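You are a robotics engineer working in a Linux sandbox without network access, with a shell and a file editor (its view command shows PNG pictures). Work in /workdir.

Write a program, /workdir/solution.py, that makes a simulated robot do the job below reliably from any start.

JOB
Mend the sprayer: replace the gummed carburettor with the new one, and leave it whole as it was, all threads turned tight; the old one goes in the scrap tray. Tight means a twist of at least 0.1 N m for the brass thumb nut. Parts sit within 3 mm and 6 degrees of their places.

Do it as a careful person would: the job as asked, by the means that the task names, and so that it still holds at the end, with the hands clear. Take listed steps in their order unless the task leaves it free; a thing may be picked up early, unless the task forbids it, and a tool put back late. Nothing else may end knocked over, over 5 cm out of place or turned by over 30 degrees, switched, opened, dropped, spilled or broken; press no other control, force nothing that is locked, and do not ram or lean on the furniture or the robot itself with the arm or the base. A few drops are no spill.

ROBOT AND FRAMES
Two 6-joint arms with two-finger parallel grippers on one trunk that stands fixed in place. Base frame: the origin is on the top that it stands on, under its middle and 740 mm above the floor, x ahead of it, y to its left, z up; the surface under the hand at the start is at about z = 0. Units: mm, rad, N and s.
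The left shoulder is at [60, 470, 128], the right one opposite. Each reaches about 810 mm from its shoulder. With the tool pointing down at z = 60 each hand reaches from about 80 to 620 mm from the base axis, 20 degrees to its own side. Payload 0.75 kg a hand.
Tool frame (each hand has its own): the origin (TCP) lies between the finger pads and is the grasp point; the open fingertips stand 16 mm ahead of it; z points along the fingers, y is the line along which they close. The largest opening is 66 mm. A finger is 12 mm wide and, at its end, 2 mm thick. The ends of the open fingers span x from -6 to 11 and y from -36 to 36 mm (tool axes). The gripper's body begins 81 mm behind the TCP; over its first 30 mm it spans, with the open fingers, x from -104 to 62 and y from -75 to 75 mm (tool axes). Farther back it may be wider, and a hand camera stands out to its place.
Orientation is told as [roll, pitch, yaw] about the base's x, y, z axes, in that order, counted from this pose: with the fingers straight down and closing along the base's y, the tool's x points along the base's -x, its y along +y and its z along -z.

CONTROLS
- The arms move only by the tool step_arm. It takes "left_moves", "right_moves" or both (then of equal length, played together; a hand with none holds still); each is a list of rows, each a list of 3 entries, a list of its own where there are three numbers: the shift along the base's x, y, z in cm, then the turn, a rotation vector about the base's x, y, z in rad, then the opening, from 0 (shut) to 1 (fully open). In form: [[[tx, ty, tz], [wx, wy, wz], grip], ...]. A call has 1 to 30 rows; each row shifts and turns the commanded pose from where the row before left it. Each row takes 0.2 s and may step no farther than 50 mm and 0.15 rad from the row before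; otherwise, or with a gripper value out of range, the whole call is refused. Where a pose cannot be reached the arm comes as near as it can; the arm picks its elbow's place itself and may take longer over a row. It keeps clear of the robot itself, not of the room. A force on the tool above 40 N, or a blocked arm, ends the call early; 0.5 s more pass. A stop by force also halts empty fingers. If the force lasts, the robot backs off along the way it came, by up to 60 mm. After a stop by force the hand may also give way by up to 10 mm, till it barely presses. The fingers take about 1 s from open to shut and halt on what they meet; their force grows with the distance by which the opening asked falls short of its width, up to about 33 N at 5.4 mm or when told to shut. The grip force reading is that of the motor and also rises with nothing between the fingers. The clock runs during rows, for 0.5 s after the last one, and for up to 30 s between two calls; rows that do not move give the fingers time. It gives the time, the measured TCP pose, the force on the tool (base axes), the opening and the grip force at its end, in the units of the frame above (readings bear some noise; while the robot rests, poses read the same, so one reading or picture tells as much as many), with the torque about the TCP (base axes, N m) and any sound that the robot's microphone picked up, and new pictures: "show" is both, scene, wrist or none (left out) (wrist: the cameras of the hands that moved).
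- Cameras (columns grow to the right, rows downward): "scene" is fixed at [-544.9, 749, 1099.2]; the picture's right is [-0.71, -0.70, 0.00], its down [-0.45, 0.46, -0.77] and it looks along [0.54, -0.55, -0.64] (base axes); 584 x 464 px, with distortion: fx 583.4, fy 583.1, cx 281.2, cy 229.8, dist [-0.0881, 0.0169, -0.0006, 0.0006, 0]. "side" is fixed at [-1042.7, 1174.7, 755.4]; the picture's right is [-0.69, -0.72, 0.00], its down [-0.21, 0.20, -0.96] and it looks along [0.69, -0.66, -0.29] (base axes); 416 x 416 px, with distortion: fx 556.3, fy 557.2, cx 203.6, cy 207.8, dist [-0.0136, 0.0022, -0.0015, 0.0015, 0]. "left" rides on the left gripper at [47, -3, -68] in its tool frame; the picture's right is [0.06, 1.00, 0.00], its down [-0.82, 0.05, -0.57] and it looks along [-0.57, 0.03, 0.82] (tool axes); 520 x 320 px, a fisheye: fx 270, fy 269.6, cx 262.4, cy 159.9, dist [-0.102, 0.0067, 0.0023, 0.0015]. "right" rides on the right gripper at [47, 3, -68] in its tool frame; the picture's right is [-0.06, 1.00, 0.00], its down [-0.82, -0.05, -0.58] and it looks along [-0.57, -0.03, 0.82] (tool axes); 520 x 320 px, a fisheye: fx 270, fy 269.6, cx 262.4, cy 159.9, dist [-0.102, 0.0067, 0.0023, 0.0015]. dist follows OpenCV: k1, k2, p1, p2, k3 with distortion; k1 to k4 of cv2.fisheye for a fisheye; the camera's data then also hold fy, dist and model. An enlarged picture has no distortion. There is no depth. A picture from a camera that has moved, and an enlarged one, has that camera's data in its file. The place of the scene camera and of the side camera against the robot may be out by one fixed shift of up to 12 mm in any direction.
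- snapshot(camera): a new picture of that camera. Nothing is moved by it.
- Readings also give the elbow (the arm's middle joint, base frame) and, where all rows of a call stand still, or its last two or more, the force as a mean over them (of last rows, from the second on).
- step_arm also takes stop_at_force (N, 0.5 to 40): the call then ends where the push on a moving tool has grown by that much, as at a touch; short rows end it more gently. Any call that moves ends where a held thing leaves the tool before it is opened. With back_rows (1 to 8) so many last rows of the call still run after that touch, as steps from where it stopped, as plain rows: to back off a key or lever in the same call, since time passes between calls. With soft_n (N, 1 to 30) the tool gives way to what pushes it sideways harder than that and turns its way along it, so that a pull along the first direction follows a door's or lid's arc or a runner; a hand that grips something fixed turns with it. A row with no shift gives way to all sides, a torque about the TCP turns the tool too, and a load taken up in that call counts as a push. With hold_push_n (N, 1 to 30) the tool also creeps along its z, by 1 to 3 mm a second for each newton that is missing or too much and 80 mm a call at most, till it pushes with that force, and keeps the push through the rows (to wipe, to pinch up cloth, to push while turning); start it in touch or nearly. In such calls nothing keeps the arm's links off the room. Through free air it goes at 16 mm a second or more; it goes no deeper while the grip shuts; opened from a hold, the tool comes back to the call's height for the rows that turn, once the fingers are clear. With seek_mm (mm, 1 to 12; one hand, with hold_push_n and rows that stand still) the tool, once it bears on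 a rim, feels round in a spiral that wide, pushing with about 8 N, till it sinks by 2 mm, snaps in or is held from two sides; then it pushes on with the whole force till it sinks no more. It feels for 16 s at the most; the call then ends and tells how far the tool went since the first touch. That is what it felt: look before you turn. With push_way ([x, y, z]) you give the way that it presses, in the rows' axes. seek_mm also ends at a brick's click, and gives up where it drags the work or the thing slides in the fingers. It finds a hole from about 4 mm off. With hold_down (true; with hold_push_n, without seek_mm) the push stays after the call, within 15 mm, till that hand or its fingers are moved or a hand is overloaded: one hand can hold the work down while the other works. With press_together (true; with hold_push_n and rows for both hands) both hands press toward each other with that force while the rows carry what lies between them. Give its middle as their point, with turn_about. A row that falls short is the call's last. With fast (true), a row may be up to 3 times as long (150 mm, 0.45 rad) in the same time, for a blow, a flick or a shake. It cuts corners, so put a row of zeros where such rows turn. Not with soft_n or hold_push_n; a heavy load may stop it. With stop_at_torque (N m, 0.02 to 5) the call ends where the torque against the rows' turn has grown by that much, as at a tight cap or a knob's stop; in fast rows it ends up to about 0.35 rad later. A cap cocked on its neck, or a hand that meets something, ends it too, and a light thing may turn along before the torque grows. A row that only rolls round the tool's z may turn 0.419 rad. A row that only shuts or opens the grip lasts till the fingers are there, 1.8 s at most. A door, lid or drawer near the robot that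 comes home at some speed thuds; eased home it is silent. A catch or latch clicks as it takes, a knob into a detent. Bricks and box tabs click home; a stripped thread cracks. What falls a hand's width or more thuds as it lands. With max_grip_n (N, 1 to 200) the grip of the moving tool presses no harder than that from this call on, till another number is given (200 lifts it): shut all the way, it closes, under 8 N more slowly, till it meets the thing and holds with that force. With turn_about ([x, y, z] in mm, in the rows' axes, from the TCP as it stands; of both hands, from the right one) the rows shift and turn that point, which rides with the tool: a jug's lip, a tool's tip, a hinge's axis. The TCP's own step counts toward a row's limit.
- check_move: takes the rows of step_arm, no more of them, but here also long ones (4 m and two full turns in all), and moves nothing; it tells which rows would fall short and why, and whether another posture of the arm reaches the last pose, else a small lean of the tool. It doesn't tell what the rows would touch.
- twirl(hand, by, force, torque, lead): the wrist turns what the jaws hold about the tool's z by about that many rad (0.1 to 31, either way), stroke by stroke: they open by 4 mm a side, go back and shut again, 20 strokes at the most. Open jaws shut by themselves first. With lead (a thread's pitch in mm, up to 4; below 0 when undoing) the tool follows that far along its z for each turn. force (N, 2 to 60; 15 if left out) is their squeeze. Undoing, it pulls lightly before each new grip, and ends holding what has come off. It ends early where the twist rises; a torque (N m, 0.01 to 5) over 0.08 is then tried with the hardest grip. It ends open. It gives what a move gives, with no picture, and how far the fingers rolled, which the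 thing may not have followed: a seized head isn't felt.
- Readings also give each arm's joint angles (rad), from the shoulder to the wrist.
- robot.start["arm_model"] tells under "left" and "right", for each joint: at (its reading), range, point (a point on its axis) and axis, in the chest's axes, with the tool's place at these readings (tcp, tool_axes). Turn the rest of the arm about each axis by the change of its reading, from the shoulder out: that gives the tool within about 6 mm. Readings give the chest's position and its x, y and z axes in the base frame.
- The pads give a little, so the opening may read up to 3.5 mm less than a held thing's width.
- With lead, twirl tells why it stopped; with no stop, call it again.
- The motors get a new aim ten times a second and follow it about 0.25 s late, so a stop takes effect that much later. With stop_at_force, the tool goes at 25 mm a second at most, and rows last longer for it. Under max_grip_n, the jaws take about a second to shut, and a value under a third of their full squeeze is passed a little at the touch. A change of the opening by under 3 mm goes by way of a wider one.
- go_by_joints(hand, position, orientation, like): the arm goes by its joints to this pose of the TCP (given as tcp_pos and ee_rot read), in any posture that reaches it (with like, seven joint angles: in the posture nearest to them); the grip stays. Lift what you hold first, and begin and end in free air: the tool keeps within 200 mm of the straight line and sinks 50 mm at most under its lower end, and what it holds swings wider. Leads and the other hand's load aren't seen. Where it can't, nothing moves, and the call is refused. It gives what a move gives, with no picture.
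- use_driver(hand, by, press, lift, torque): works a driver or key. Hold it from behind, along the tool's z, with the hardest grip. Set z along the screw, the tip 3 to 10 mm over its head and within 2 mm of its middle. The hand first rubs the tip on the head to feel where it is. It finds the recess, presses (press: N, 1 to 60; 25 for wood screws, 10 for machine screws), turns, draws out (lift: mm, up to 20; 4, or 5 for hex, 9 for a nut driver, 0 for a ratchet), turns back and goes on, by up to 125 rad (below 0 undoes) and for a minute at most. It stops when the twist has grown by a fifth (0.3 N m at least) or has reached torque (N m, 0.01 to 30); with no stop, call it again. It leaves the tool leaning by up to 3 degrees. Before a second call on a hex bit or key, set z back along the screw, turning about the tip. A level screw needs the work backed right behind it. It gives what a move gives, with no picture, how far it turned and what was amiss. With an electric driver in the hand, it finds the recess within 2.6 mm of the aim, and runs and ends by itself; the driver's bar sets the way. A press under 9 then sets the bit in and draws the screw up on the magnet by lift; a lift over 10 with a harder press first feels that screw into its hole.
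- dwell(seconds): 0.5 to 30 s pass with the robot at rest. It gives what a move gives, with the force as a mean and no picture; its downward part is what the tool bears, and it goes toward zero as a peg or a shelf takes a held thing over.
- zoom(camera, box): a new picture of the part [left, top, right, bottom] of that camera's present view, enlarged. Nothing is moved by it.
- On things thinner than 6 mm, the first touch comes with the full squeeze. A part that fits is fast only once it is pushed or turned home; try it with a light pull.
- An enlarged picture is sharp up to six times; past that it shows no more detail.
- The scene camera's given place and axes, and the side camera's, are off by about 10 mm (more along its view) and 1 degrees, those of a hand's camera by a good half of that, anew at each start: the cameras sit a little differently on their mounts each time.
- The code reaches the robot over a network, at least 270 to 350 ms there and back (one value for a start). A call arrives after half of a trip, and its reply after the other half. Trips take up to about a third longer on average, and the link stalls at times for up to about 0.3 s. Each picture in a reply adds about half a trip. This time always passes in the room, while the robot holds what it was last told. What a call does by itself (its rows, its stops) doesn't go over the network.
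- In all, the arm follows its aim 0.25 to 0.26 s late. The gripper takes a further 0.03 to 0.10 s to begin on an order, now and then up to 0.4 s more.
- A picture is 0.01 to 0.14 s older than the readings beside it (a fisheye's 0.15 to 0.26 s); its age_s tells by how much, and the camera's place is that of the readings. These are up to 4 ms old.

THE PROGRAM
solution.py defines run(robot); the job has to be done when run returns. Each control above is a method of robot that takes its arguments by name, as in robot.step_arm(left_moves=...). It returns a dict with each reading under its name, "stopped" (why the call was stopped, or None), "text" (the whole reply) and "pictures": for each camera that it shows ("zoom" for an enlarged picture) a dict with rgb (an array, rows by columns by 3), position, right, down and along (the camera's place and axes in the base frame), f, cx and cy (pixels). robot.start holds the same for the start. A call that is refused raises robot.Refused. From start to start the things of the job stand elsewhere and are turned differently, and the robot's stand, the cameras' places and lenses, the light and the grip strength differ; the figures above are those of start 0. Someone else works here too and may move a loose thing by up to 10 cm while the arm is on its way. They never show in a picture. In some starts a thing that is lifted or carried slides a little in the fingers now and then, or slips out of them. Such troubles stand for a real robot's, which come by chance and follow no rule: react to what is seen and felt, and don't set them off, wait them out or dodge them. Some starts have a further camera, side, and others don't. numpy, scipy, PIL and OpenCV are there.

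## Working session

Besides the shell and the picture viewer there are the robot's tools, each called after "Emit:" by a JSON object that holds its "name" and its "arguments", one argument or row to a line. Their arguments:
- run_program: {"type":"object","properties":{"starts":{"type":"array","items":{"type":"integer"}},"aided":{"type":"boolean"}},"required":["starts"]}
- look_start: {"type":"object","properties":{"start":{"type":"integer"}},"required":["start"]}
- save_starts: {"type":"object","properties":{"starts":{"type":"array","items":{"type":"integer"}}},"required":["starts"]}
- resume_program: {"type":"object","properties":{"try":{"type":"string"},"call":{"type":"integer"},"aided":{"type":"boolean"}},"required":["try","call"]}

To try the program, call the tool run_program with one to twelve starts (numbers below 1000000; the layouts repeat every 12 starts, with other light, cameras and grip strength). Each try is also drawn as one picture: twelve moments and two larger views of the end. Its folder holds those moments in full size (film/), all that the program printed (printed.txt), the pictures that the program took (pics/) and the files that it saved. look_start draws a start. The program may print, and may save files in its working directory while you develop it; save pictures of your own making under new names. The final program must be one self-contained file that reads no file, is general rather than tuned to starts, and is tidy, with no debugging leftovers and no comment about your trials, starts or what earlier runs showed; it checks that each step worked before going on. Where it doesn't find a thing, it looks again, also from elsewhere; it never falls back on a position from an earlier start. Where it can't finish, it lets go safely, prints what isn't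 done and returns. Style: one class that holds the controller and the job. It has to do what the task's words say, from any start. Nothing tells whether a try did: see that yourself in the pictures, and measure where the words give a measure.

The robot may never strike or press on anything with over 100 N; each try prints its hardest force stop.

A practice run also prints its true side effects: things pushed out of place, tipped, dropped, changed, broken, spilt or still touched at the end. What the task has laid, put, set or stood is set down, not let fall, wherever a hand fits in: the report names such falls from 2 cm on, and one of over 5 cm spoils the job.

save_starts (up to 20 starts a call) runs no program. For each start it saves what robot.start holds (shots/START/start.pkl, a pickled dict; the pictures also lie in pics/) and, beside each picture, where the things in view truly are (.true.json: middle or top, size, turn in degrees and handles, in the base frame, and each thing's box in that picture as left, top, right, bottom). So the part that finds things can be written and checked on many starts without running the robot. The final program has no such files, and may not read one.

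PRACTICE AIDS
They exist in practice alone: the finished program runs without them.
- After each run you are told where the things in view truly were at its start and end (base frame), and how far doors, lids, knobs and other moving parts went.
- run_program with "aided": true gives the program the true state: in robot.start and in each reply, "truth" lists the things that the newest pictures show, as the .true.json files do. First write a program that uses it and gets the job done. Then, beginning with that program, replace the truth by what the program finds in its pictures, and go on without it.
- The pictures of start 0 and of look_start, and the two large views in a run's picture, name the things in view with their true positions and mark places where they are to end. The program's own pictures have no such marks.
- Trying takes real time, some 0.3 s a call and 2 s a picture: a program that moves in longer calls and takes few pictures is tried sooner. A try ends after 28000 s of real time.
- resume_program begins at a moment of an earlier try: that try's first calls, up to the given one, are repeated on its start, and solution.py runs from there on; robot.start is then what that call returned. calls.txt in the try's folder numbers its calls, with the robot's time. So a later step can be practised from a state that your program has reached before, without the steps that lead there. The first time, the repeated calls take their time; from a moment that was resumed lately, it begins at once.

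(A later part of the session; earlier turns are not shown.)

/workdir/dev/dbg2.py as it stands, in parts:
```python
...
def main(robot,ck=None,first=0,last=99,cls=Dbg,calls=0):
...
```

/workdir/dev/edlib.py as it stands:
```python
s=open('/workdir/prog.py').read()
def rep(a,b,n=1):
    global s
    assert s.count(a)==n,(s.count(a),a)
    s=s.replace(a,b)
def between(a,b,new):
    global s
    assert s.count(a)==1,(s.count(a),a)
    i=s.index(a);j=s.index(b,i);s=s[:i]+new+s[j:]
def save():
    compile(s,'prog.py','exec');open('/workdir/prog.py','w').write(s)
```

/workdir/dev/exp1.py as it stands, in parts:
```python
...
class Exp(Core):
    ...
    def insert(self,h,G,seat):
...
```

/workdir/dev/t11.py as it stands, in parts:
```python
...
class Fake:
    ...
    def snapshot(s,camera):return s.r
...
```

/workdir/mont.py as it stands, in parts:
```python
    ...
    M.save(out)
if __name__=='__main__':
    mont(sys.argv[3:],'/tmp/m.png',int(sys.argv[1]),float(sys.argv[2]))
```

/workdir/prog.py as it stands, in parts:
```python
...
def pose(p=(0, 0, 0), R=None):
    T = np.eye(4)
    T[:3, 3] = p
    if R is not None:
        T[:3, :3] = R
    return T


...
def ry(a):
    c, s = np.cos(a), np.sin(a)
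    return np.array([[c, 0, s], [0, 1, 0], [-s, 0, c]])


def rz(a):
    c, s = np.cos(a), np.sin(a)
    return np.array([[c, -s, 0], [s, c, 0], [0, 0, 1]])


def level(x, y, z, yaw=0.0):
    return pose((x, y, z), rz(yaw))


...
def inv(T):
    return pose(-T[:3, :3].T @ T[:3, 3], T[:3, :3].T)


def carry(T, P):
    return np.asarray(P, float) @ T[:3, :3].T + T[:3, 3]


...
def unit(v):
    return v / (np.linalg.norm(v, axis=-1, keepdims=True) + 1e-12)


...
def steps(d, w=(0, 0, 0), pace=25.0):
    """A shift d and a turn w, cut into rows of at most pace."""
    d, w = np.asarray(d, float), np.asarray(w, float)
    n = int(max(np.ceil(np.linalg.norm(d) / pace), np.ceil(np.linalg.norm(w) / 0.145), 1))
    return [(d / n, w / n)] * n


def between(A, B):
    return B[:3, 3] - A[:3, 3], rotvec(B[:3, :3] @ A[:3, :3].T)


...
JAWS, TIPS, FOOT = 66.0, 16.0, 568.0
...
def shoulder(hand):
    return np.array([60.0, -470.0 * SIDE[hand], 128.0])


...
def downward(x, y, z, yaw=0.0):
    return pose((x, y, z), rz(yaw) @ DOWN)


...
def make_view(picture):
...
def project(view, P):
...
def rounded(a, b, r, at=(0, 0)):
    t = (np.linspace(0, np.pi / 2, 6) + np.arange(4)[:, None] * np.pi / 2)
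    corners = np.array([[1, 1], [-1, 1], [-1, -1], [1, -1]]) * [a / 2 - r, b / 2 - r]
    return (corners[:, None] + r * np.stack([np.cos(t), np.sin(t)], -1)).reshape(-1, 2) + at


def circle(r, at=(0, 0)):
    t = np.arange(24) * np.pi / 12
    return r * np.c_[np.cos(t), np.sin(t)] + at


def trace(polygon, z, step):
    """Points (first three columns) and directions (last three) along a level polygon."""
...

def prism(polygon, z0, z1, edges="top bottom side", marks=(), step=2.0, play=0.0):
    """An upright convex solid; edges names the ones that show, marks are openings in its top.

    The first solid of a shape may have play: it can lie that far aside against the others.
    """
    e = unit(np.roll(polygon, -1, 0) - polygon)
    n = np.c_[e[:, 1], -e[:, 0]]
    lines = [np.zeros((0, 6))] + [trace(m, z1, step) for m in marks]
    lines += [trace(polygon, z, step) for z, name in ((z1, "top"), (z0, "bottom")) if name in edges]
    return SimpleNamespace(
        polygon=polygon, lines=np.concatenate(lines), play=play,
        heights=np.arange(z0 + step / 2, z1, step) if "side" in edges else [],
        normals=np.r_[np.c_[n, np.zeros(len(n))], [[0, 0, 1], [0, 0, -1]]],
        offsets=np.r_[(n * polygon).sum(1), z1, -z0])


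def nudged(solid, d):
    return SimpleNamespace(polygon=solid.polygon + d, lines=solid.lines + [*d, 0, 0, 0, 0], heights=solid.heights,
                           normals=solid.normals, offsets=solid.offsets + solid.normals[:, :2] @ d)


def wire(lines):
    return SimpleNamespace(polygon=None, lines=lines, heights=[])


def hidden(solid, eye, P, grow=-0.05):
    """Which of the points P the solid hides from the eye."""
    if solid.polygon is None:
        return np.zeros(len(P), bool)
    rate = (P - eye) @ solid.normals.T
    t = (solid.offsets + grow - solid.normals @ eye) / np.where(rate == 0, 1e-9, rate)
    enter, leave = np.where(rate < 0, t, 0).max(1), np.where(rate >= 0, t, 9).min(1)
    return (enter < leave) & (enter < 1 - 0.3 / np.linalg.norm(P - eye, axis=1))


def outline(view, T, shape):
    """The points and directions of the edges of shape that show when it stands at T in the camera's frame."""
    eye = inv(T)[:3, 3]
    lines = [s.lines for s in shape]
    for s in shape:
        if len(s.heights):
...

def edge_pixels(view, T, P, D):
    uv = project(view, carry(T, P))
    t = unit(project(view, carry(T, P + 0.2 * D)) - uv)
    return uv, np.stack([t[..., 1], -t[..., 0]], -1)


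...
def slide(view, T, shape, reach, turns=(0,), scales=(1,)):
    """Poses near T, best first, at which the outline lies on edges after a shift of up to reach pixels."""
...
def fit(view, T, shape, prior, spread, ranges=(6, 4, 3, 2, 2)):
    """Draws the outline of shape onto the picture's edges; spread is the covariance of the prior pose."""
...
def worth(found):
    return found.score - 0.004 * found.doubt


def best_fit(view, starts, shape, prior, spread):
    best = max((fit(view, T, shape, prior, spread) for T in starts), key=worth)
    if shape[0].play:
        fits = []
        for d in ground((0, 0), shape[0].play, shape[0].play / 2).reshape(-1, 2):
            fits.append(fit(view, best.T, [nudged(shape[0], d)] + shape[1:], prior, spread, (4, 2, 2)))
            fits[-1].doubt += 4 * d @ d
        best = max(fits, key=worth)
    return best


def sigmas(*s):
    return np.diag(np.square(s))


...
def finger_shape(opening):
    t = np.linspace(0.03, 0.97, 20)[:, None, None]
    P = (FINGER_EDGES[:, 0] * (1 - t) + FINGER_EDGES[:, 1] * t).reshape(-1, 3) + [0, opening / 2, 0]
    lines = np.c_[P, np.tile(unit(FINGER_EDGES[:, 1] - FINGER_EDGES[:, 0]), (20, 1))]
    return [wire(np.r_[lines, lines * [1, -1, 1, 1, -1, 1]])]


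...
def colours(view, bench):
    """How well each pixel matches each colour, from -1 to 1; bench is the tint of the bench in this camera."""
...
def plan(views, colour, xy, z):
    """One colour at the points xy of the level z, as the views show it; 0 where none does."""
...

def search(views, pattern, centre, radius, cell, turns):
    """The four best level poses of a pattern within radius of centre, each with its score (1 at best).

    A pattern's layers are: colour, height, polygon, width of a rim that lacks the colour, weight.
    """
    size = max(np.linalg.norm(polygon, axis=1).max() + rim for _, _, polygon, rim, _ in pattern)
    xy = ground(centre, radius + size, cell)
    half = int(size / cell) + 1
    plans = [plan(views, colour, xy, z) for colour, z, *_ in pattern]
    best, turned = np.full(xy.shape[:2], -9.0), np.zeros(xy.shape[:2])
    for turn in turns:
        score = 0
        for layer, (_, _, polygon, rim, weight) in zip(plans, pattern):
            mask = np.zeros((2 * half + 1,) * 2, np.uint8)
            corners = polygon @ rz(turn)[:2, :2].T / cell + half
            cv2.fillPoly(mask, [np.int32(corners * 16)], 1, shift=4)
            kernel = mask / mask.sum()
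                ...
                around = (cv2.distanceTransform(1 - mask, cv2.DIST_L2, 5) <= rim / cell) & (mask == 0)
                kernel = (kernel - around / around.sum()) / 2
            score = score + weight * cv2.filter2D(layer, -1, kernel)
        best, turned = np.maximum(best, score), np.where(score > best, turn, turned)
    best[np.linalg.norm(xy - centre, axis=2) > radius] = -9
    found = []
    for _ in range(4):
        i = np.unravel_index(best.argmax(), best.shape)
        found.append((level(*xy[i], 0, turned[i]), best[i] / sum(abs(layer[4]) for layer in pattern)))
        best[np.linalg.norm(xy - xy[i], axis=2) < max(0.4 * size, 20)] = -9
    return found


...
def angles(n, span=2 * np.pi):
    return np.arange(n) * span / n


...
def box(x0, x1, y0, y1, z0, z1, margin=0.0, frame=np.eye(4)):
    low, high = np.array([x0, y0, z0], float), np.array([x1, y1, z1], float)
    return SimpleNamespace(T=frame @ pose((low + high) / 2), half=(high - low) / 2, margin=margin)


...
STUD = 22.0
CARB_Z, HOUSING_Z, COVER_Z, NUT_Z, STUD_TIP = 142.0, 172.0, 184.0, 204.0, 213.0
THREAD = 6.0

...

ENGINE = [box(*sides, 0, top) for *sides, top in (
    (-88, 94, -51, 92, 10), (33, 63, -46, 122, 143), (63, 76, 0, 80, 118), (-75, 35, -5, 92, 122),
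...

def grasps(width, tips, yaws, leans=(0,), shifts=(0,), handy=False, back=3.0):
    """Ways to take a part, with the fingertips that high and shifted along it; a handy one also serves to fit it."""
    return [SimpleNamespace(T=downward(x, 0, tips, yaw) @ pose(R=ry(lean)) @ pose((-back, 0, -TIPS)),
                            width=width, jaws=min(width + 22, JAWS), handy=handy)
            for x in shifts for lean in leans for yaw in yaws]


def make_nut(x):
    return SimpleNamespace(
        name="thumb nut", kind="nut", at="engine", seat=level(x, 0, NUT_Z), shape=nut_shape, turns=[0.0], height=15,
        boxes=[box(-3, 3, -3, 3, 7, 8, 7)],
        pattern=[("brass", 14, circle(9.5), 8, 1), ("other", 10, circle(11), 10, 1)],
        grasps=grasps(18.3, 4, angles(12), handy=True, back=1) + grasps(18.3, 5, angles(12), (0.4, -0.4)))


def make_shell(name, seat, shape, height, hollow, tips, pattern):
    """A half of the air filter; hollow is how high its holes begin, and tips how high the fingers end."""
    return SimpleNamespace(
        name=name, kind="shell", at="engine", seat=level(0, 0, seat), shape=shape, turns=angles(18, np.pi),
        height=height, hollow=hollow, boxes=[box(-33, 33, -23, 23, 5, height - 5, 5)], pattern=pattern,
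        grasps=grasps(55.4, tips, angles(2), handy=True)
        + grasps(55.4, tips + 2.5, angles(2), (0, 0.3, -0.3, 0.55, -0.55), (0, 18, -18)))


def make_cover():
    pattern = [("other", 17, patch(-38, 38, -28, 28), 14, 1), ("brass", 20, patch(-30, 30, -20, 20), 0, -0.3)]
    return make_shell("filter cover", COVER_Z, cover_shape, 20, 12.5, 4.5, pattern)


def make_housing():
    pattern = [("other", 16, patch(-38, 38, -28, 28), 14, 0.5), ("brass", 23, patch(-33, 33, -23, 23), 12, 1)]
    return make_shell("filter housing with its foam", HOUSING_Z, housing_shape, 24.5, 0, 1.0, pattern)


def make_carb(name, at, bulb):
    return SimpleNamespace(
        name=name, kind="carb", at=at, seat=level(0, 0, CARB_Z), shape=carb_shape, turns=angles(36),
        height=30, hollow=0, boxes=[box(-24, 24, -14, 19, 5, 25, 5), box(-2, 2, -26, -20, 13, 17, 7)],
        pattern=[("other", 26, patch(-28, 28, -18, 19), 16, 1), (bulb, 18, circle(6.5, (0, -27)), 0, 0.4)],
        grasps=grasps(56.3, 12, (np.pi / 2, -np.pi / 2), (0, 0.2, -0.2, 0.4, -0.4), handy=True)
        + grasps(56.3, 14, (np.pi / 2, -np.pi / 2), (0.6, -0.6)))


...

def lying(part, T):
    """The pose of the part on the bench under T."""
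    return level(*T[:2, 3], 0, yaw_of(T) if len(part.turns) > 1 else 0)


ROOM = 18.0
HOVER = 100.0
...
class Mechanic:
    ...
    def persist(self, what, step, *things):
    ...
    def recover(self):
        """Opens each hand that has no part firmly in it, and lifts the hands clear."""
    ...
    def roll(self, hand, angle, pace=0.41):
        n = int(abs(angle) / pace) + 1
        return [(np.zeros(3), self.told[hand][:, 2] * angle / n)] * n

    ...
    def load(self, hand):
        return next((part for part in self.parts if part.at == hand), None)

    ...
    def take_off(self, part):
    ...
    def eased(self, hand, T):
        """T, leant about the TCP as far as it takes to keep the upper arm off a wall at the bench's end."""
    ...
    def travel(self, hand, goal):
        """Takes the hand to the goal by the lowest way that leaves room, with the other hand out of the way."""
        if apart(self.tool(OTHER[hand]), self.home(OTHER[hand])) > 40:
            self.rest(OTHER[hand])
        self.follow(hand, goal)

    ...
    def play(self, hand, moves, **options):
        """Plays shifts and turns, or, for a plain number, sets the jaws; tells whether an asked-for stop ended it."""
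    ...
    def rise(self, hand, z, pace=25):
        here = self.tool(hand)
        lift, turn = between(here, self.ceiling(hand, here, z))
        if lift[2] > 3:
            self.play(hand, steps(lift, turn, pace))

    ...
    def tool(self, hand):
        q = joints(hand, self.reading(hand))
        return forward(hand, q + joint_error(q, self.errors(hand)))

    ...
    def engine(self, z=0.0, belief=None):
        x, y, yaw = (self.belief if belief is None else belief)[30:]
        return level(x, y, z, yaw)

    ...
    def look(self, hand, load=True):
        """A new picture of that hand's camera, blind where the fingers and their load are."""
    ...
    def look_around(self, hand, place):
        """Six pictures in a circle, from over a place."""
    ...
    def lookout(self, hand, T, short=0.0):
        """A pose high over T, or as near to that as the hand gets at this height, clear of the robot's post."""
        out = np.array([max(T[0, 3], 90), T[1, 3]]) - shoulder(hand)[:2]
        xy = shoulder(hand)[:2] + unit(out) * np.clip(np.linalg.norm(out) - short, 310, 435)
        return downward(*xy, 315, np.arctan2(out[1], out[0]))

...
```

```bash
cd /workdir && cat > dev/drop1.py <<'E'
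# lets each nut go over the cover, then takes close pictures of it where it truly lies
from drop0 import *
class D1(Dbg):
    def truth(s):
        out=[]
        for c in ('scene','left','right'):
            out+=[e for e in s.robot.snapshot(camera=c)['truth'] if 'nut' in e['name'] and e not in out]
        return out
    def work(s):
        rng=np.random.default_rng(zlib.crc32(str(s.now['left_tcp_pos']).encode()))
        s.persist('find the sprayer',s.survey);h=s.main;seen=[];shots=[]
        for i,p in enumerate(s.nuts):
            try:
                s.take_off(p);a=rng.uniform(0,6.3);r=rng.uniform(0,22)
                s.play(h,steps((r*np.cos(a),r*np.sin(a),rng.uniform(0,20))))
                T=s.tool(h)@p.T;s.play(h,[34]);s.recover();p.at='gone'
                views=s.look_around(h,s.lookout(h,s.engine()))
                keep=lambda v:{k:v for k,v in vars(v).items() if k in('rgb','f','c','dist','pose','joints','hand','blind')}
                nuts=[e for e in s.truth() if all(np.linalg.norm(np.array(e['centre'])-c)>3 for c in seen) and (i or np.linalg.norm(np.array(e['centre'][:2])-(s.engine()@s.nuts[1].seat)[:2,3])>10)]
                print('DROP',carry(inv(s.engine()),T[:3,3]).round().tolist(),[(e['centre'],e['tilt']) for e in nuts])
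                rec=dict(i=i,engine=s.engine(),around=[keep(v) for v in views],truth=nuts,close=[]);shots.append(rec)
                for e in nuts[:1]:
                    c=np.array(e['centre']);seen.append(c)
                    g=min(SIDE,key=lambda g:np.linalg.norm(c[:2]-shoulder(g)[:2]));out=c[:2]-shoulder(g)[:2]
                    for dz,turn in((100,0),(45,0),(45,1.2)):
                        try:
                            s.travel(g,s.eased(g,downward(*c[:2],min(c[2]+dz,262),np.arctan2(out[1],out[0])+turn)))
                            rec['close'].append(keep(s.look(g)))
                        except RuntimeError as x:print(str(x)[:30]);s.recover()
                    s.rise(g,140)
                pickle.dump(shots,open('shots.pkl','wb'))
            except RuntimeError as e:
                print('END',i,e);s.recover();break
E
cat > solution.py <<'E'
import sys
sys.path.insert(0,'/workdir/dev')
import drop1
def run(robot):drop1.main(robot,cls=drop1.D1)
E
python3 - <<'E'
import pickle,glob,collections
c=collections.defaultdict(list)
for d in sorted(glob.glob('/workdir/runs/031*')):
    f=sorted(glob.glob(d+'/drop*.pkl'))[-1];e=pickle.load(open(f,'rb'))
    for t in e['truth']:
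        if 'tilt' in t and t['foot_top_z'][0]<130 and 'tray' not in t['name'] and 'leaf' not in t['name'] and 'new' not in t['name']:c[t['name']].append((t['tilt'],t['foot_top_z'][0]))
for k,v in c.items():print(k,v)
E
```

```text
brass thumb nut [(90, -4.0), (90, -4.0), (180, 0.0), (90, -743.0), (180, 0.0), (180, 0.0), (0, 0.0), (90, -3.0), (90, -3.0), (90, 1.0), (90, -3.0), (90, 1.0), (90, 0.0), (180, 0.0), (90, -4.0), (90, -3.0), (0, 0.0), (90, 0.0), (90, -3.0), (0, 0.0), (180, 0.0)]
cream filter housing [(180, 0.0), (90, 0.0), (180, 20.0), (20, 0.0), (0, 0.0), (180, 0.0)]
yellow filter foam [(90, -740.0), (90, 46.0), (121, 0.0), (20, 5.0), (0, 0.0), (180, 0.0)]
black filter cover [(0, -740.0), (0, 0.0), (0, 0.0), (0, 0.0), (0, 0.0), (157, 3.0), (3, 0.0), (180, 0.0)]
gummed carburettor [(180, 0.0), (0, 0.0), (90, 0.0), (31, -4.0), (180, 0.0), (90, -15.0)]
```

Emit:
{"name": "run_program", "arguments": {
  "starts": [336,339,340,341,342,343,345,346],
  "aided": true
}}

```text
start 336: the program ran to its end; ended at 306 s after 158 calls; force stops 1, the hardest at 63 N; side effects: none; picture: runs/033_start336/film.png
truly, at the start (base frame, mm): new carburettor middle [179.0, -92.0, 15.0], turned -15.0 degrees; cream filter housing middle [145.0, 60.0, 178.0], turned -90.0 degrees; black filter cover middle [145.0, 60.0, 194.0], turned -90.0 degrees; brass thumb nut middle [145.0, 82.0, 211.0], turned -90.0 degrees; brass thumb nut middle [145.0, 38.0, 211.0], turned -90.0 degrees; gummed carburettor middle [141.0, 60.0, 157.0], turned -90.0 degrees; scrap tray top [37.0, -207.0, 4.0], turned 125.0 degrees
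truly, at the end (base frame, mm): new carburettor middle [179.0, -92.0, 15.0], turned -15.0 degrees; cream filter housing middle [145.0, 60.0, 178.0], turned -91.0 degrees; yellow filter foam middle [144.0, 59.0, 187.0], turned -92.0 degrees; black filter cover middle [145.0, 61.0, 194.0], turned -92.0 degrees; brass thumb nut middle [271.0, 49.0, 10.0], turned -86.0 degrees; brass thumb nut middle [162.0, 40.0, 214.0], turned -92.0 degrees; gummed carburettor middle [141.0, 60.0, 157.0], turned -90.0 degrees; scrap tray top [37.0, -207.0, 4.0], turned 125.0 degrees; carburettor leaflet middle [435.0, 63.0, 133.0], turned -80.0 degrees; scrap tray middle [37.0, -207.0, 12.0], turned 125.0 degrees
DROP [-22.0, 4.0, 255.0] [([271.0, 49.0, 10.0], 90)]
stopped in row 3 (left hand): 
DROP [21.0, 4.0, 249.0] [([162.0, 40.0, 214.0], 90)]

start 339: the program ran to its end; ended at 357 s after 169 calls; force stops 2, the hardest at 59 N; side effects: filter nut on the floor; picture: runs/033_start339/film.png
truly, at the start (base frame, mm): new carburettor middle [257.0, 176.0, 15.0], turned -119.0 degrees; cream filter housing middle [155.0, 40.0, 178.0], turned 90.0 degrees; black filter cover middle [155.0, 40.0, 194.0], turned 90.0 degrees; brass thumb nut middle [155.0, 18.0, 211.0], turned 90.0 degrees; brass thumb nut middle [155.0, 62.0, 211.0], turned 90.0 degrees; gummed carburettor middle [159.0, 40.0, 157.0], turned 90.0 degrees; scrap tray top [235.0, 390.0, 4.0], turned 90.0 degrees; scrap tray middle [235.0, 390.0, 12.0], turned 90.0 degrees
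truly, at the end (base frame, mm): new carburettor middle [257.0, 176.0, 15.0], turned -119.0 degrees; cream filter housing middle [155.0, 40.0, 178.0], turned 91.0 degrees; yellow filter foam middle [155.0, 40.0, 187.0], turned 91.0 degrees; black filter cover middle [155.0, 40.0, 194.0], turned 91.0 degrees; brass thumb nut middle [177.0, -23.0, 16.0], turned 111.0 degrees; brass thumb nut middle [615.0, 482.0, -732.0], turned -11.0 degrees; gummed carburettor middle [160.0, 40.0, 157.0], turned 91.0 degrees; scrap tray top [235.0, 390.0, 4.0], turned 90.0 degrees; scrap tray middle [235.0, 390.0, 12.0], turned 90.0 degrees
DROP [-29.0, -7.0, 257.0] [([177.0, -23.0, 16.0], 0)]
stopped in row 3 (right hand):
stopped in row 13 (right hand)
DROP [31.0, -3.0, 260.0] [([615.0, 482.0, -732.0], 0)]
the arm cannot follow
the arm cannot follow
the arm cannot follow

start 340: the program ran to its end; ended at 169 s after 87 calls; force stops 1, the hardest at 40 N; side effects: none; picture: runs/033_start340/film.png
truly, at the start (base frame, mm): new carburettor middle [208.0, -155.0, 16.0], turned -162.0 degrees; cream filter housing middle [145.0, -40.0, 178.0], turned -90.0 degrees; black filter cover middle [145.0, -40.0, 194.0], turned -90.0 degrees; brass thumb nut middle [145.0, -18.0, 211.0], turned -90.0 degrees; brass thumb nut middle [145.0, -62.0, 211.0], turned -90.0 degrees; gummed carburettor middle [141.0, -40.0, 157.0], turned -90.0 degrees; scrap tray top [39.0, -201.0, 4.0], turned -112.0 degrees; scrap tray middle [39.0, -201.0, 12.0], turned -112.0 degrees
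truly, at the end (base frame, mm): new carburettor middle [208.0, -155.0, 16.0], turned -162.0 degrees; cream filter housing middle [145.0, -40.0, 178.0], turned -90.0 degrees; black filter cover middle [145.0, -40.0, 194.0], turned -90.0 degrees; brass thumb nut middle [268.0, -12.0, 8.0], turned 166.0 degrees; brass thumb nut middle [145.0, -62.0, 211.0], turned -90.0 degrees; gummed carburettor middle [140.0, -40.0, 157.0], turned -90.0 degrees; scrap tray top [39.0, -201.0, 4.0], turned -112.0 degrees; carburettor leaflet middle [402.0, 81.0, 133.0], turned -85.0 degrees; scrap tray middle [39.0, -201.0, 12.0], turned -112.0 degrees
DROP [-19.0, 11.0, 251.0] [([268.0, -12.0, 8.0], 180)]
END 0 stopped in row 3 (right hand): the force on the tool passed its limit at 40 N (the readings are from after the stop); the commanded pose is now the measured one

start 341: the program ran to its end; ended at 285 s after 146 calls; force stops 0; side effects: none; picture: runs/033_start341/film.png
truly, at the start (base frame, mm): new carburettor middle [-3.0, -147.0, 15.0], turned -36.0 degrees; cream filter housing middle [145.0, -40.0, 178.0], turned -90.0 degrees; black filter cover middle [145.0, -40.0, 194.0], turned -90.0 degrees; brass thumb nut middle [145.0, -18.0, 211.0], turned -90.0 degrees; brass thumb nut middle [145.0, -62.0, 211.0], turned -90.0 degrees; gummed carburettor middle [141.0, -40.0, 157.0], turned -90.0 degrees; scrap tray top [142.0, -291.0, 4.0], turned -101.0 degrees; scrap tray middle [142.0, -291.0, 12.0], turned -101.0 degrees
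truly, at the end (base frame, mm): new carburettor middle [-3.0, -147.0, 15.0], turned -36.0 degrees; cream filter housing middle [145.0, -40.0, 178.0], turned -90.0 degrees; yellow filter foam middle [145.0, -40.0, 187.0], turned -90.0 degrees; black filter cover middle [145.0, -40.0, 194.0], turned -90.0 degrees; brass thumb nut middle [162.0, -192.0, 10.0], turned 147.0 degrees; brass thumb nut middle [163.0, -47.0, 214.0], turned -49.0 degrees; gummed carburettor middle [140.0, -40.0, 157.0], turned -90.0 degrees; scrap tray top [142.0, -291.0, 4.0], turned -101.0 degrees; carburettor leaflet middle [387.0, 29.0, 133.0], turned -84.0 degrees; scrap tray middle [142.0, -291.0, 12.0], turned -101.0 degrees
DROP [-16.0, 3.0, 263.0] [([162.0, -192.0, 10.0], 90)]
DROP [26.0, -1.0, 266.0] [([163.0, -47.0, 214.0], 90)]

start 342: the program ran to its end; ended at 321 s after 152 calls; force stops 0; side effects: filter nut on the floor; picture: runs/033_start342/film.png
truly, at the start (base frame, mm): new carburettor middle [302.0, -26.0, 15.0], turned -3.0 degrees; cream filter housing middle [155.0, 40.0, 178.0], turned 90.0 degrees; yellow filter foam middle [155.0, 40.0, 186.0], turned 90.0 degrees; black filter cover middle [155.0, 40.0, 194.0], turned 90.0 degrees; brass thumb nut middle [155.0, 18.0, 211.0], turned 90.0 degrees; brass thumb nut middle [155.0, 62.0, 211.0], turned 90.0 degrees; gummed carburettor middle [159.0, 40.0, 157.0], turned 90.0 degrees; scrap tray top [230.0, 286.0, 4.0], turned 75.0 degrees; scrap tray middle [230.0, 286.0, 12.0], turned 75.0 degrees
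truly, at the end (base frame, mm): new carburettor middle [302.0, -26.0, 15.0], turned -3.0 degrees; cream filter housing middle [155.0, 40.0, 178.0], turned 90.0 degrees; yellow filter foam middle [155.0, 40.0, 187.0], turned 90.0 degrees; black filter cover middle [155.0, 40.0, 194.0], turned 90.0 degrees; brass thumb nut middle [150.0, -146.0, 8.0], turned -170.0 degrees; brass thumb nut middle [786.0, 479.0, -730.0], turned 26.0 degrees; gummed carburettor middle [160.0, 40.0, 157.0], turned 90.0 degrees; scrap tray top [230.0, 286.0, 4.0], turned 75.0 degrees; scrap tray middle [230.0, 286.0, 12.0], turned 75.0 degrees; carburettor leaflet middle [-185.0, 101.0, 133.0], turned 91.0 degrees
DROP [-40.0, 8.0, 252.0] [([150.0, -146.0, 8.0], 0)]
DROP [25.0, -5.0, 263.0] [([786.0, 479.0, -730.0], 90)]
there is no free way for the h
there is no free way for the h
there is no free way for the h

start 343: the program ran to its end; ended at 282 s after 148 calls; force stops 0; side effects: none; picture: runs/033_start343/film.png
truly, at the start (base frame, mm): new carburettor middle [160.0, -203.0, 15.0], turned 27.0 degrees; cream filter housing middle [145.0, -40.0, 178.0], turned -90.0 degrees; yellow filter foam middle [145.0, -40.0, 186.0], turned -90.0 degrees; black filter cover middle [145.0, -40.0, 194.0], turned -90.0 degrees; brass thumb nut middle [145.0, -18.0, 211.0], turned -90.0 degrees; brass thumb nut middle [145.0, -62.0, 211.0], turned -90.0 degrees; gummed carburettor middle [140.0, -40.0, 157.0], turned -90.0 degrees; scrap tray top [28.0, -171.0, 4.0], turned 6.0 degrees
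truly, at the end (base frame, mm): new carburettor middle [160.0, -203.0, 15.0], turned 27.0 degrees; cream filter housing middle [145.0, -40.0, 178.0], turned -90.0 degrees; yellow filter foam middle [144.0, -40.0, 187.0], turned -90.0 degrees; black filter cover middle [145.0, -40.0, 194.0], turned -90.0 degrees; brass thumb nut middle [0.0, 307.0, 10.0], turned -56.0 degrees; brass thumb nut middle [131.0, -63.0, 212.0], turned 25.0 degrees; gummed carburettor middle [140.0, -40.0, 157.0], turned -90.0 degrees; scrap tray top [28.0, -171.0, 4.0], turned 6.0 degrees; scrap tray middle [28.0, -171.0, 12.0], turned 6.0 degrees; carburettor leaflet middle [401.0, -1.0, 133.0], turned -109.0 degrees
DROP [-22.0, -0.0, 251.0] [([0.0, 307.0, 10.0], 90)]
DROP [26.0, -14.0, 265.0] [([131.0, -63.0, 212.0], 0)]

start 345: the program ran to its end; ended at 303 s after 163 calls; force stops 0; side effects: none; picture: runs/033_start345/film.png
truly, at the start (base frame, mm): new carburettor middle [277.0, 192.0, 15.0], turned -44.0 degrees; cream filter housing middle [155.0, 40.0, 178.0], turned 90.0 degrees; black filter cover middle [155.0, 40.0, 194.0], turned 90.0 degrees; brass thumb nut middle [155.0, 18.0, 211.0], turned 90.0 degrees; brass thumb nut middle [155.0, 62.0, 211.0], turned 90.0 degrees; gummed carburettor middle [159.0, 40.0, 157.0], turned 90.0 degrees; scrap tray top [235.0, 390.0, 4.0], turned 90.0 degrees; scrap tray middle [235.0, 390.0, 12.0], turned 90.0 degrees
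truly, at the end (base frame, mm): new carburettor middle [277.0, 192.0, 15.0], turned -44.0 degrees; cream filter housing middle [155.0, 40.0, 178.0], turned 90.0 degrees; yellow filter foam middle [155.0, 40.0, 187.0], turned 90.0 degrees; black filter cover middle [155.0, 39.0, 194.0], turned 90.0 degrees; brass thumb nut middle [14.0, 86.0, 10.0], turned -64.0 degrees; brass thumb nut middle [149.0, 40.0, 212.0], turned -168.0 degrees; gummed carburettor middle [160.0, 40.0, 157.0], turned 90.0 degrees; scrap tray top [235.0, 390.0, 4.0], turned 90.0 degrees; carburettor leaflet middle [-179.0, -91.0, 133.0], turned 96.0 degrees; scrap tray middle [235.0, 390.0, 12.0], turned 90.0 degrees
DROP [-22.0, 9.0, 242.0] [([14.0, 86.0, 10.0], 90)]
the arm cannot follow
the arm cannot follow
the arm cannot follow
DROP [1.0, 5.0, 260.0] [([149.0, 40.0, 212.0], 0)]

start 346: the program ran to its end; ended at 287 s after 150 calls; force stops 0; side effects: none; picture: runs/033_start346/film.png
truly, at the start (base frame, mm): new carburettor middle [38.0, 120.0, 15.0], turned -140.0 degrees; cream filter housing middle [145.0, 60.0, 178.0], turned -90.0 degrees; yellow filter foam middle [145.0, 60.0, 186.0], turned -90.0 degrees; black filter cover middle [145.0, 60.0, 194.0], turned -90.0 degrees; brass thumb nut middle [145.0, 82.0, 211.0], turned -90.0 degrees; brass thumb nut middle [145.0, 38.0, 211.0], turned -90.0 degrees; gummed carburettor middle [141.0, 60.0, 157.0], turned -90.0 degrees; scrap tray top [44.0, -165.0, 4.0], turned 147.0 degrees; carburettor leaflet middle [351.0, 72.0, 133.0], turned -89.0 degrees
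truly, at the end (base frame, mm): new carburettor middle [38.0, 120.0, 15.0], turned -140.0 degrees; cream filter housing middle [146.0, 61.0, 178.0], turned -90.0 degrees; yellow filter foam middle [146.0, 61.0, 187.0], turned -90.0 degrees; black filter cover middle [146.0, 61.0, 194.0], turned -90.0 degrees; brass thumb nut middle [158.0, 71.0, 212.0], turned 38.0 degrees; brass thumb nut middle [245.0, 108.0, 8.0], turned 2.0 degrees; gummed carburettor middle [141.0, 60.0, 157.0], turned -90.0 degrees; scrap tray top [44.0, -165.0, 4.0], turned 147.0 degrees; carburettor leaflet middle [352.0, 72.0, 133.0], turned -89.0 degrees; scrap tray middle [44.0, -165.0, 12.0], turned 147.0 degrees
DROP [-3.0, 2.0, 265.0] [([146.0, 61.0, 211.0], 0)]
DROP [19.0, 6.0, 241.0] [([158.0, 71.0, 212.0], 0), ([245.0, 108.0, 8.0], 0)]
```

```bash
cd /workdir && cat > dev/t21.py <<'E'
import sys,glob,pickle;sys.path.insert(0,'/workdir');sys.path.insert(0,'/workdir/dev')
from prog import *
NS=SimpleNamespace
def view(d):
    v=make_view(dict(right=[1,0,0],down=[0,1,0],along=[0,0,1],rgb=d['rgb'],f=d['f'][0],fy=d['f'][1],cx=d['c'][0],cy=d['c'][1],dist=d['dist'],model='fisheye',position=[0,0,0]))
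    v.pose=d['pose'];v.blind=d['blind'];return v
def sheet(ims,cols=4,size=400,name='/tmp/m.png'):
    out=[]
    for t,im in ims:
        k=size/max(im.shape[:2]);im=cv2.resize(im,None,fx=k,fy=k,interpolation=cv2.INTER_CUBIC);c=np.zeros((size,size,3),np.uint8);c[:im.shape[0],:im.shape[1]]=im[:size,:size]
        cv2.putText(c,t,(3,14),0,.5,(0,255,255),1);out.append(c)
    out+=[out[0]*0]*(-len(out)%cols)
    cv2.imwrite(name,np.vstack([np.hstack(out[i:i+cols]) for i in range(0,len(out),cols)]))
def recs():
    for f in sorted(glob.glob('/workdir/runs/033*/shots.pkl')):
        for r in pickle.load(open(f,'rb')):r['run']=f.split('start')[1][:3];yield r
if __name__=='__main__':
    ims=[]
    for r in recs():
        for d in r['close'][1:]:
            v=view(d);e=r['truth'][0];u,w=project(v,carry(inv(v.pose),e['centre'])).astype(int)
            im=cv2.copyMakeBorder(v.rgb,60,60,60,60,0)[w:w+120,u:u+120,::-1]
            if im.size:ims.append(('%s z%d t%d'%(r['run'],e['centre'][2],e['tilt']),im))
    sheet(ims,5,280)
E
python3 dev/t21.py
```

```text
(no output)
```

View /tmp/m.png

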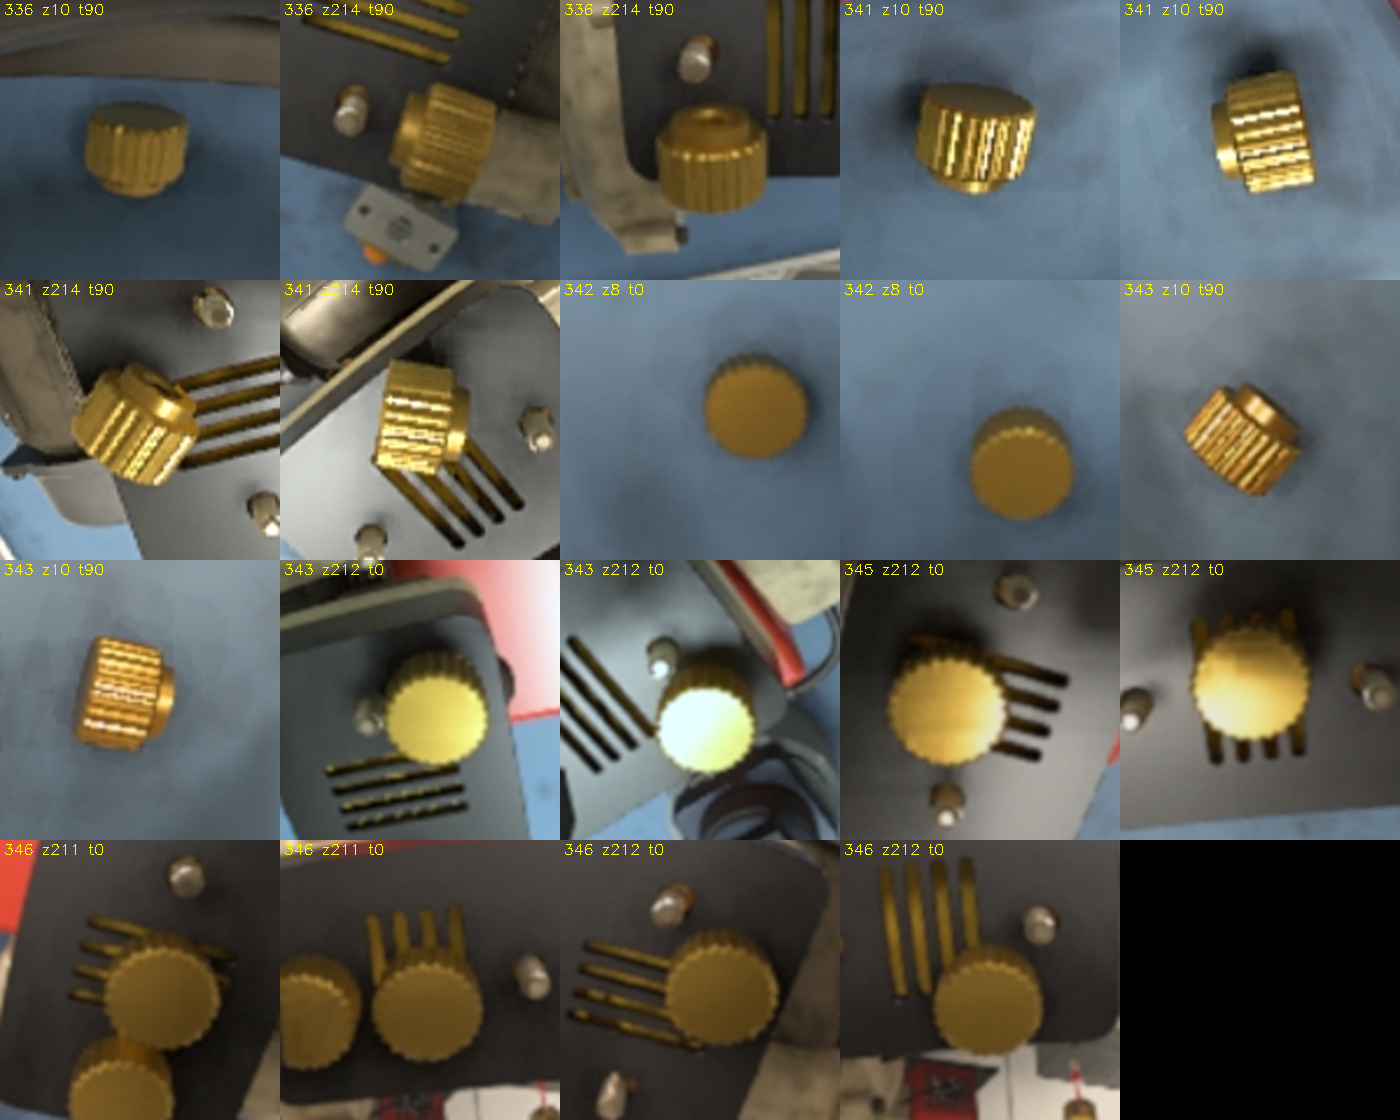

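```bash
cd /workdir && cat runs/0{27,29,32}*/trace.txt | grep " grasp n=1" | sed 's/.* g //' | awk '{print int($1)}' | sort -n | uniq -c | tr '\n' ';'; cp prog.py dev/prog_v6.py; python3 - <<'E'
exec(open('/workdir/dev/edlib.py').read())
between('def prism(','def edge_pixels(','''def prism(polygon, z0, z1, edges="top bottom side", marks=(), step=2.0, play=0.0):
    """An upright convex solid; edges names the ones that show, marks are openings in its top.

    A shape is a list of solids. Its first one may have play: it can lie that far aside against the others.
    """
    e = unit(np.roll(polygon, -1, 0) - polygon)
    n = np.c_[e[:, 1], -e[:, 0]]
    lines = [np.zeros((0, 6))] + [trace(m, z1, step) for m in marks]
    lines += [trace(polygon, z, step) for z, name in ((z1, "top"), (z0, "bottom")) if name in edges]
    heights = np.arange(z0 + step / 2, z1, step) if "side" in edges else []
    return SimpleNamespace(
        lines=np.concatenate(lines), play=play,
        corners=np.reshape([[*corner, z, 0, 0, 1] for corner in polygon for z in heights], (len(n), -1, 6)),
        normals=np.r_[np.c_[n, np.zeros(len(n))], [[0, 0, 1], [0, 0, -1]]],
        offsets=np.r_[(n * polygon).sum(1), z1, -z0])


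def moved(shape, T):
    def shifted(lines):
        return np.concatenate([carry(T, lines[..., :3]), lines[..., 3:] @ T[:3, :3].T], -1)

    return [SimpleNamespace(lines=shifted(s.lines), play=s.play, corners=shifted(s.corners),
                            normals=s.normals @ T[:3, :3].T, offsets=s.offsets - s.normals @ inv(T)[:3, 3])
            for s in shape]


def hidden(solid, eye, P):
    """Which of the points P the solid hides from the eye."""
    rate = (P - eye) @ solid.normals.T
    t = (solid.offsets - 0.05 - solid.normals @ eye) / np.where(rate == 0, 1e-9, rate)
    enter, leave = np.where(rate < 0, t, 0).max(1), np.where(rate >= 0, t, 9).min(1)
    return (enter < leave) & (enter < 1 - 0.3 / np.linalg.norm(P - eye, axis=1))


def outline(view, T, shape):
    """The points and directions of the edges of shape that show when it stands at T in the camera's frame."""
    eye = inv(T)[:3, 3]
    solids = [s for s in shape if s.normals is not None]
    lines = [s.lines for s in shape]
    for s in solids:
        facing = s.normals[:-2] @ eye > s.offsets[:-2]
        lines.append(s.corners[facing != np.roll(facing, 1)].reshape(-1, 6))
    lines = np.concatenate(lines)
    uv = project(view, carry(T, lines[:, :3]))
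    keep = ((uv > 3) & (uv < np.array(view.blind.shape[::-1]) - 4)).all(1)
    lines, uv = lines[keep], uv[keep].astype(int)
    lines = lines[~view.blind[uv[:, 1], uv[:, 0]]]
    for s in solids:
        lines = lines[~hidden(s, eye, lines[:, :3])]
    return lines[:, :3], lines[:, 3:]


''')
rep("fit(view, best.T, [nudged(shape[0], d)] + shape[1:], prior, spread, (4, 2, 2))","fit(view, best.T, moved(shape[:1], level(*d, 0)) + shape[1:], prior, spread, (4, 2, 2))")
rep("return [wire(np.r_[lines, lines * [1, -1, 1, 1, -1, 1]])]","return [SimpleNamespace(lines=np.r_[lines, lines * [1, -1, 1, 1, -1, 1]], normals=None)]")
rep('''def search(views, pattern, centre, radius, cell, turns):
    """The four best level poses of a pattern within radius of centre, each with its score (1 at best).
''','''def search(views, pattern, centre, radius, cell, turns, floor=0.0):
    """The four best level poses of a pattern on a floor within radius of centre, each with its score (1 at best).
''')
rep("plan(views, colour, xy, z) for colour, z, *_ in pattern","plan(views, colour, xy, floor + z) for colour, z, *_ in pattern")
rep("level(*xy[i], 0, turned[i])","level(*xy[i], floor, turned[i])")
between('THREAD = 6.0','ENGINE = [box','''THREAD, TRAY_FLOOR = 6.0, 4.0


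def holes(r):
    return [circle(r, (x, 0)) for x in (-STUD, STUD)]


NUT = [prism(circle(9.6), 3, 14.6, "top side", step=1.5)]
UPTURNED_NUT = [prism(circle(9.6), 0.4, 11.6, step=1.5),
                prism(circle(6.4), 11.6, 15, "top side", marks=[circle(2.7)], step=1.5)]
SLOTS = [rounded(3, 30, 1.45, (x, 0)) for x in (-8.1, -2.7, 2.7, 8.1)]
COVER = [prism(rounded(76, 56, 7.5), 0, 20, marks=SLOTS + holes(3.35))]
HOUSING = [prism(rounded(66, 46, 4.2), 3.5, 24.5, "top side", marks=holes(4.4), play=1.8),
           prism(rounded(76, 56, 7.5), 0, 12)]
CARB = [prism(rounded(57, 31.9, 5.8), 0, 30, marks=holes(3.35) + [circle(7.5)], step=1.5),
        prism(rounded(31, 4, 0.1, (0, -18)), 2, 28, ""), prism(circle(8.5, (0, -25)), 7, 23, "")]
FLANGE = [prism(rounded(60, 36, 7), -8, 0, "top", marks=[circle(7.5)], step=1.5)]

''')
between('def grasps(','def make_shell(','''def grasps(width, tips, yaws, leans=(0,), shifts=(0,), handy=False, back=3.0):
    """Ways to take a part, with the fingertips that high and shifted along it; a handy one also serves to fit it."""
    return [SimpleNamespace(T=downward(x, 0, tips, yaw) @ pose(R=ry(lean)) @ pose((-back, 0, -TIPS)),
                            width=width, jaws=min(width + 22, JAWS), handy=handy, then=None)
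            for x in shifts for lean in leans for yaw in yaws]


def tipping(yaws, form, frame):
    """Ways to take a nut aslant; put down aslant the other way, it rests in the form that has that frame."""
    return [SimpleNamespace(**{**vars(grasp), "T": pose((0, 0, 9), rz(yaw) @ ry(np.pi / 4)) @ grasp.T,
                               "then": (form, level(0, 0, 0, yaw) @ frame)})
            for yaw in yaws for grasp in grasps(18.3, -3.5, angles(2), handy=True)]


def nut_forms():
    """The ways in which a nut can rest: upright, on its side with its cap toward +x, and upside down."""
    to_side, to_upright = pose((-9.3, 0, 6), ry(np.pi / 2)), pose((-9, 0, 9.3), ry(np.pi / 2))
    upright = dict(shape=NUT, turns=[0.0], height=15,
                   grasps=grasps(18.3, 4, angles(12), handy=True, back=1) + grasps(18.3, 5, angles(12), (0.4, -0.4)))
    side = dict(shape=moved(UPTURNED_NUT, inv(to_side)), turns=angles(24), height=19,
                grasps=tipping([0], upright, to_upright) + grasps(18.3, 5, angles(2), (0, 0.4, -0.4)))
    upturned = dict(shape=UPTURNED_NUT, turns=[0.0], height=15,
                    grasps=tipping(angles(12), side, to_side) + grasps(18.3, 4, angles(12), (0, 0.4, -0.4)))
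    return [upright, side, upturned]


NUT_FORMS = nut_forms()


def make_nut(x):
    return SimpleNamespace(
        name="thumb nut", kind="nut", at="engine", seat=level(x, 0, NUT_Z), boxes=[box(-3, 3, -3, 3, 7, 8, 7)],
        pattern=[("brass", 14, circle(9.5), 8, 1), ("other", 10, circle(11), 10, 1)], **NUT_FORMS[0])


''')
rep("COVER_Z, cover_shape,","COVER_Z, COVER,");rep("HOUSING_Z, housing_shape,","HOUSING_Z, HOUSING,");rep("shape=carb_shape","shape=CARB")
between('def lying(part, T):','ROOM = 18.0','')
save()
E
cat > dev/t22.py <<'E'
from t21 import *
import prog
def size_up(view,c,forms):
    out=[]
    for form in forms:
        best=None
        for turn in form['turns']:
            T=inv(view.pose)@level(*c,turn);sh=form['shape']
            f=fit(view,slide(view,T,sh,14)[0],sh,T,sigmas(4,4,1.5,.015,.015,.2))
            if best is None or worth(f)>worth(best):best=f;best.turn=turn
        best.n=len(outline(view,best.T,sh)[0]);out.append(best)
    return out
if __name__=='__main__':
  import time
  ims=[]
  for r in recs():
    for k,d in enumerate(r['close']):
        v=view(d);e=r['truth'][0];c=np.array(e['centre']);c[2]=204 if c[2]>200 else 0
        if e['centre'][2]==16:continue
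        T,s=search([prog.SimpleNamespace(**vars(v),colours=colours(v,np.array([-.3,.25])))],make_nut(0).pattern[:1],c[:2],20,2.5,[0],c[2])[0]
        t=time.time();o=size_up(v,T[:3,3],NUT_FORMS)
        print(r['run'],k,e['tilt'],'%.2f'%s,' | '.join('%.2f d%4.1f n%3d'%(f.score,f.doubt,f.n) for f in o),'%.1fs'%(time.time()-t))
        if e['tilt']==90:
            f=o[1];im=cv2.resize(v.rgb,None,fx=4,fy=4,interpolation=cv2.INTER_CUBIC);P,_=outline(v,f.T,NUT_FORMS[1]['shape'])
            uv=(project(v,carry(f.T,P))+.5)*4-.5
            for p in uv:cv2.circle(im,(int(round(p[0])),int(round(p[1]))),1,(0,255,0),-1)
            u,w=uv.mean(0).astype(int);ims.append((r['run'],cv2.copyMakeBorder(im,140,140,140,140,0)[w:w+280,u:u+280,::-1]))
  sheet(ims,5,280)
E
cd dev && python3 t22.py
```

```text
     22 27;     35 28;     39 29;     66 30;     81 31;    519 32;    572 33;      1 34;336 0 90 0.64 0.57 d 0.0 n 56 | 0.71 d 1.1 n 91 | 0.48 d 0.1 n117 0.8s
336 1 90 0.67 0.61 d 0.3 n 56 | 0.82 d 1.0 n 88 | 0.51 d 0.5 n116 0.8s
336 0 90 0.74 0.48 d 0.2 n 56 | 0.79 d 0.4 n108 | 0.59 d 0.6 n117 0.8s
336 1 90 0.77 0.64 d 0.5 n 56 | 0.85 d 0.5 n107 | 0.67 d 0.9 n117 0.9s
336 2 90 0.82 0.61 d 0.3 n 56 | 0.78 d 0.7 n108 | 0.59 d 1.0 n117 0.9s
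341 0 90 0.62 0.73 d 0.1 n 56 | 0.82 d 1.0 n 90 | 0.67 d 0.2 n117 0.9s
341 1 90 0.66 0.77 d 0.1 n 56 | 0.92 d 0.4 n 87 | 0.67 d 0.3 n117 0.9s
341 2 90 0.65 0.73 d 0.1 n 56 | 0.94 d 1.1 n 90 | 0.74 d 0.1 n116 0.8s
341 0 90 0.78 0.84 d 0.3 n 56 | 0.90 d 0.5 n108 | 0.70 d 0.7 n116 0.9s
341 1 90 0.76 0.73 d 0.3 n 56 | 0.91 d 0.9 n109 | 0.65 d 0.1 n115 0.8s
341 2 90 0.63 0.75 d 0.8 n 56 | 0.86 d 0.8 n 71 | 0.76 d 0.6 n116 0.9s
342 0 0 0.73 1.00 d 0.1 n 56 | 0.56 d 0.0 n 90 | 0.60 d 0.1 n116 0.9s
342 1 0 0.78 0.98 d 0.4 n 56 | 0.62 d 0.5 n108 | 0.59 d 0.6 n116 0.9s
342 2 0 0.80 0.98 d 0.5 n 56 | 0.60 d 0.2 n108 | 0.55 d 1.0 n117 0.9s
343 0 90 0.62 0.73 d 0.5 n 56 | 0.85 d 1.4 n109 | 0.67 d 0.5 n112 1.0s
343 1 90 0.68 0.64 d 0.3 n 56 | 0.94 d 0.8 n108 | 0.67 d 0.1 n115 1.0s
343 2 90 0.66 0.59 d 0.3 n 56 | 0.91 d 1.6 n 90 | 0.63 d 0.3 n116 1.0s
343 0 0 0.83 0.95 d 0.3 n 56 | 0.51 d 0.2 n 84 | 0.58 d 0.4 n116 1.0s
343 1 0 0.74 0.88 d 0.3 n 56 | 0.60 d 0.4 n 85 | 0.53 d 0.5 n116 1.1s
343 2 0 0.45 0.80 d 1.4 n 56 | 0.53 d 1.9 n 72 | 0.53 d 2.3 n117 1.0s
345 0 0 0.83 1.00 d 0.1 n 56 | 0.66 d 0.3 n108 | 0.56 d 0.3 n115 1.1s
345 1 0 0.74 0.95 d 0.2 n 56 | 0.66 d 0.3 n108 | 0.66 d 0.4 n116 1.2s
345 2 0 0.75 0.82 d 0.7 n 56 | 0.69 d 0.9 n108 | 0.57 d 0.8 n115 1.1s
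346 0 0 0.70 0.79 d 0.6 n 56 | 0.60 d 0.7 n108 | 0.39 d 1.2 n117 1.0s
346 1 0 0.68 0.80 d 0.7 n 56 | 0.64 d 0.9 n107 | 0.43 d 2.1 n116 1.1s
346 2 0 0.66 0.64 d 0.3 n 56 | 0.63 d 1.2 n107 | 0.34 d 0.4 n117 1.0s
346 0 0 0.78 0.73 d 0.4 n 56 | 0.62 d 0.1 n 89 | 0.44 d 0.6 n117 1.1s
346 1 0 0.79 0.79 d 0.3 n 56 | 0.67 d 1.0 n107 | 0.39 d 1.5 n117 0.9s
346 2 0 0.77 0.70 d 0.2 n 56 | 0.62 d 0.3 n 87 | 0.39 d 0.4 n117 1.0s
```

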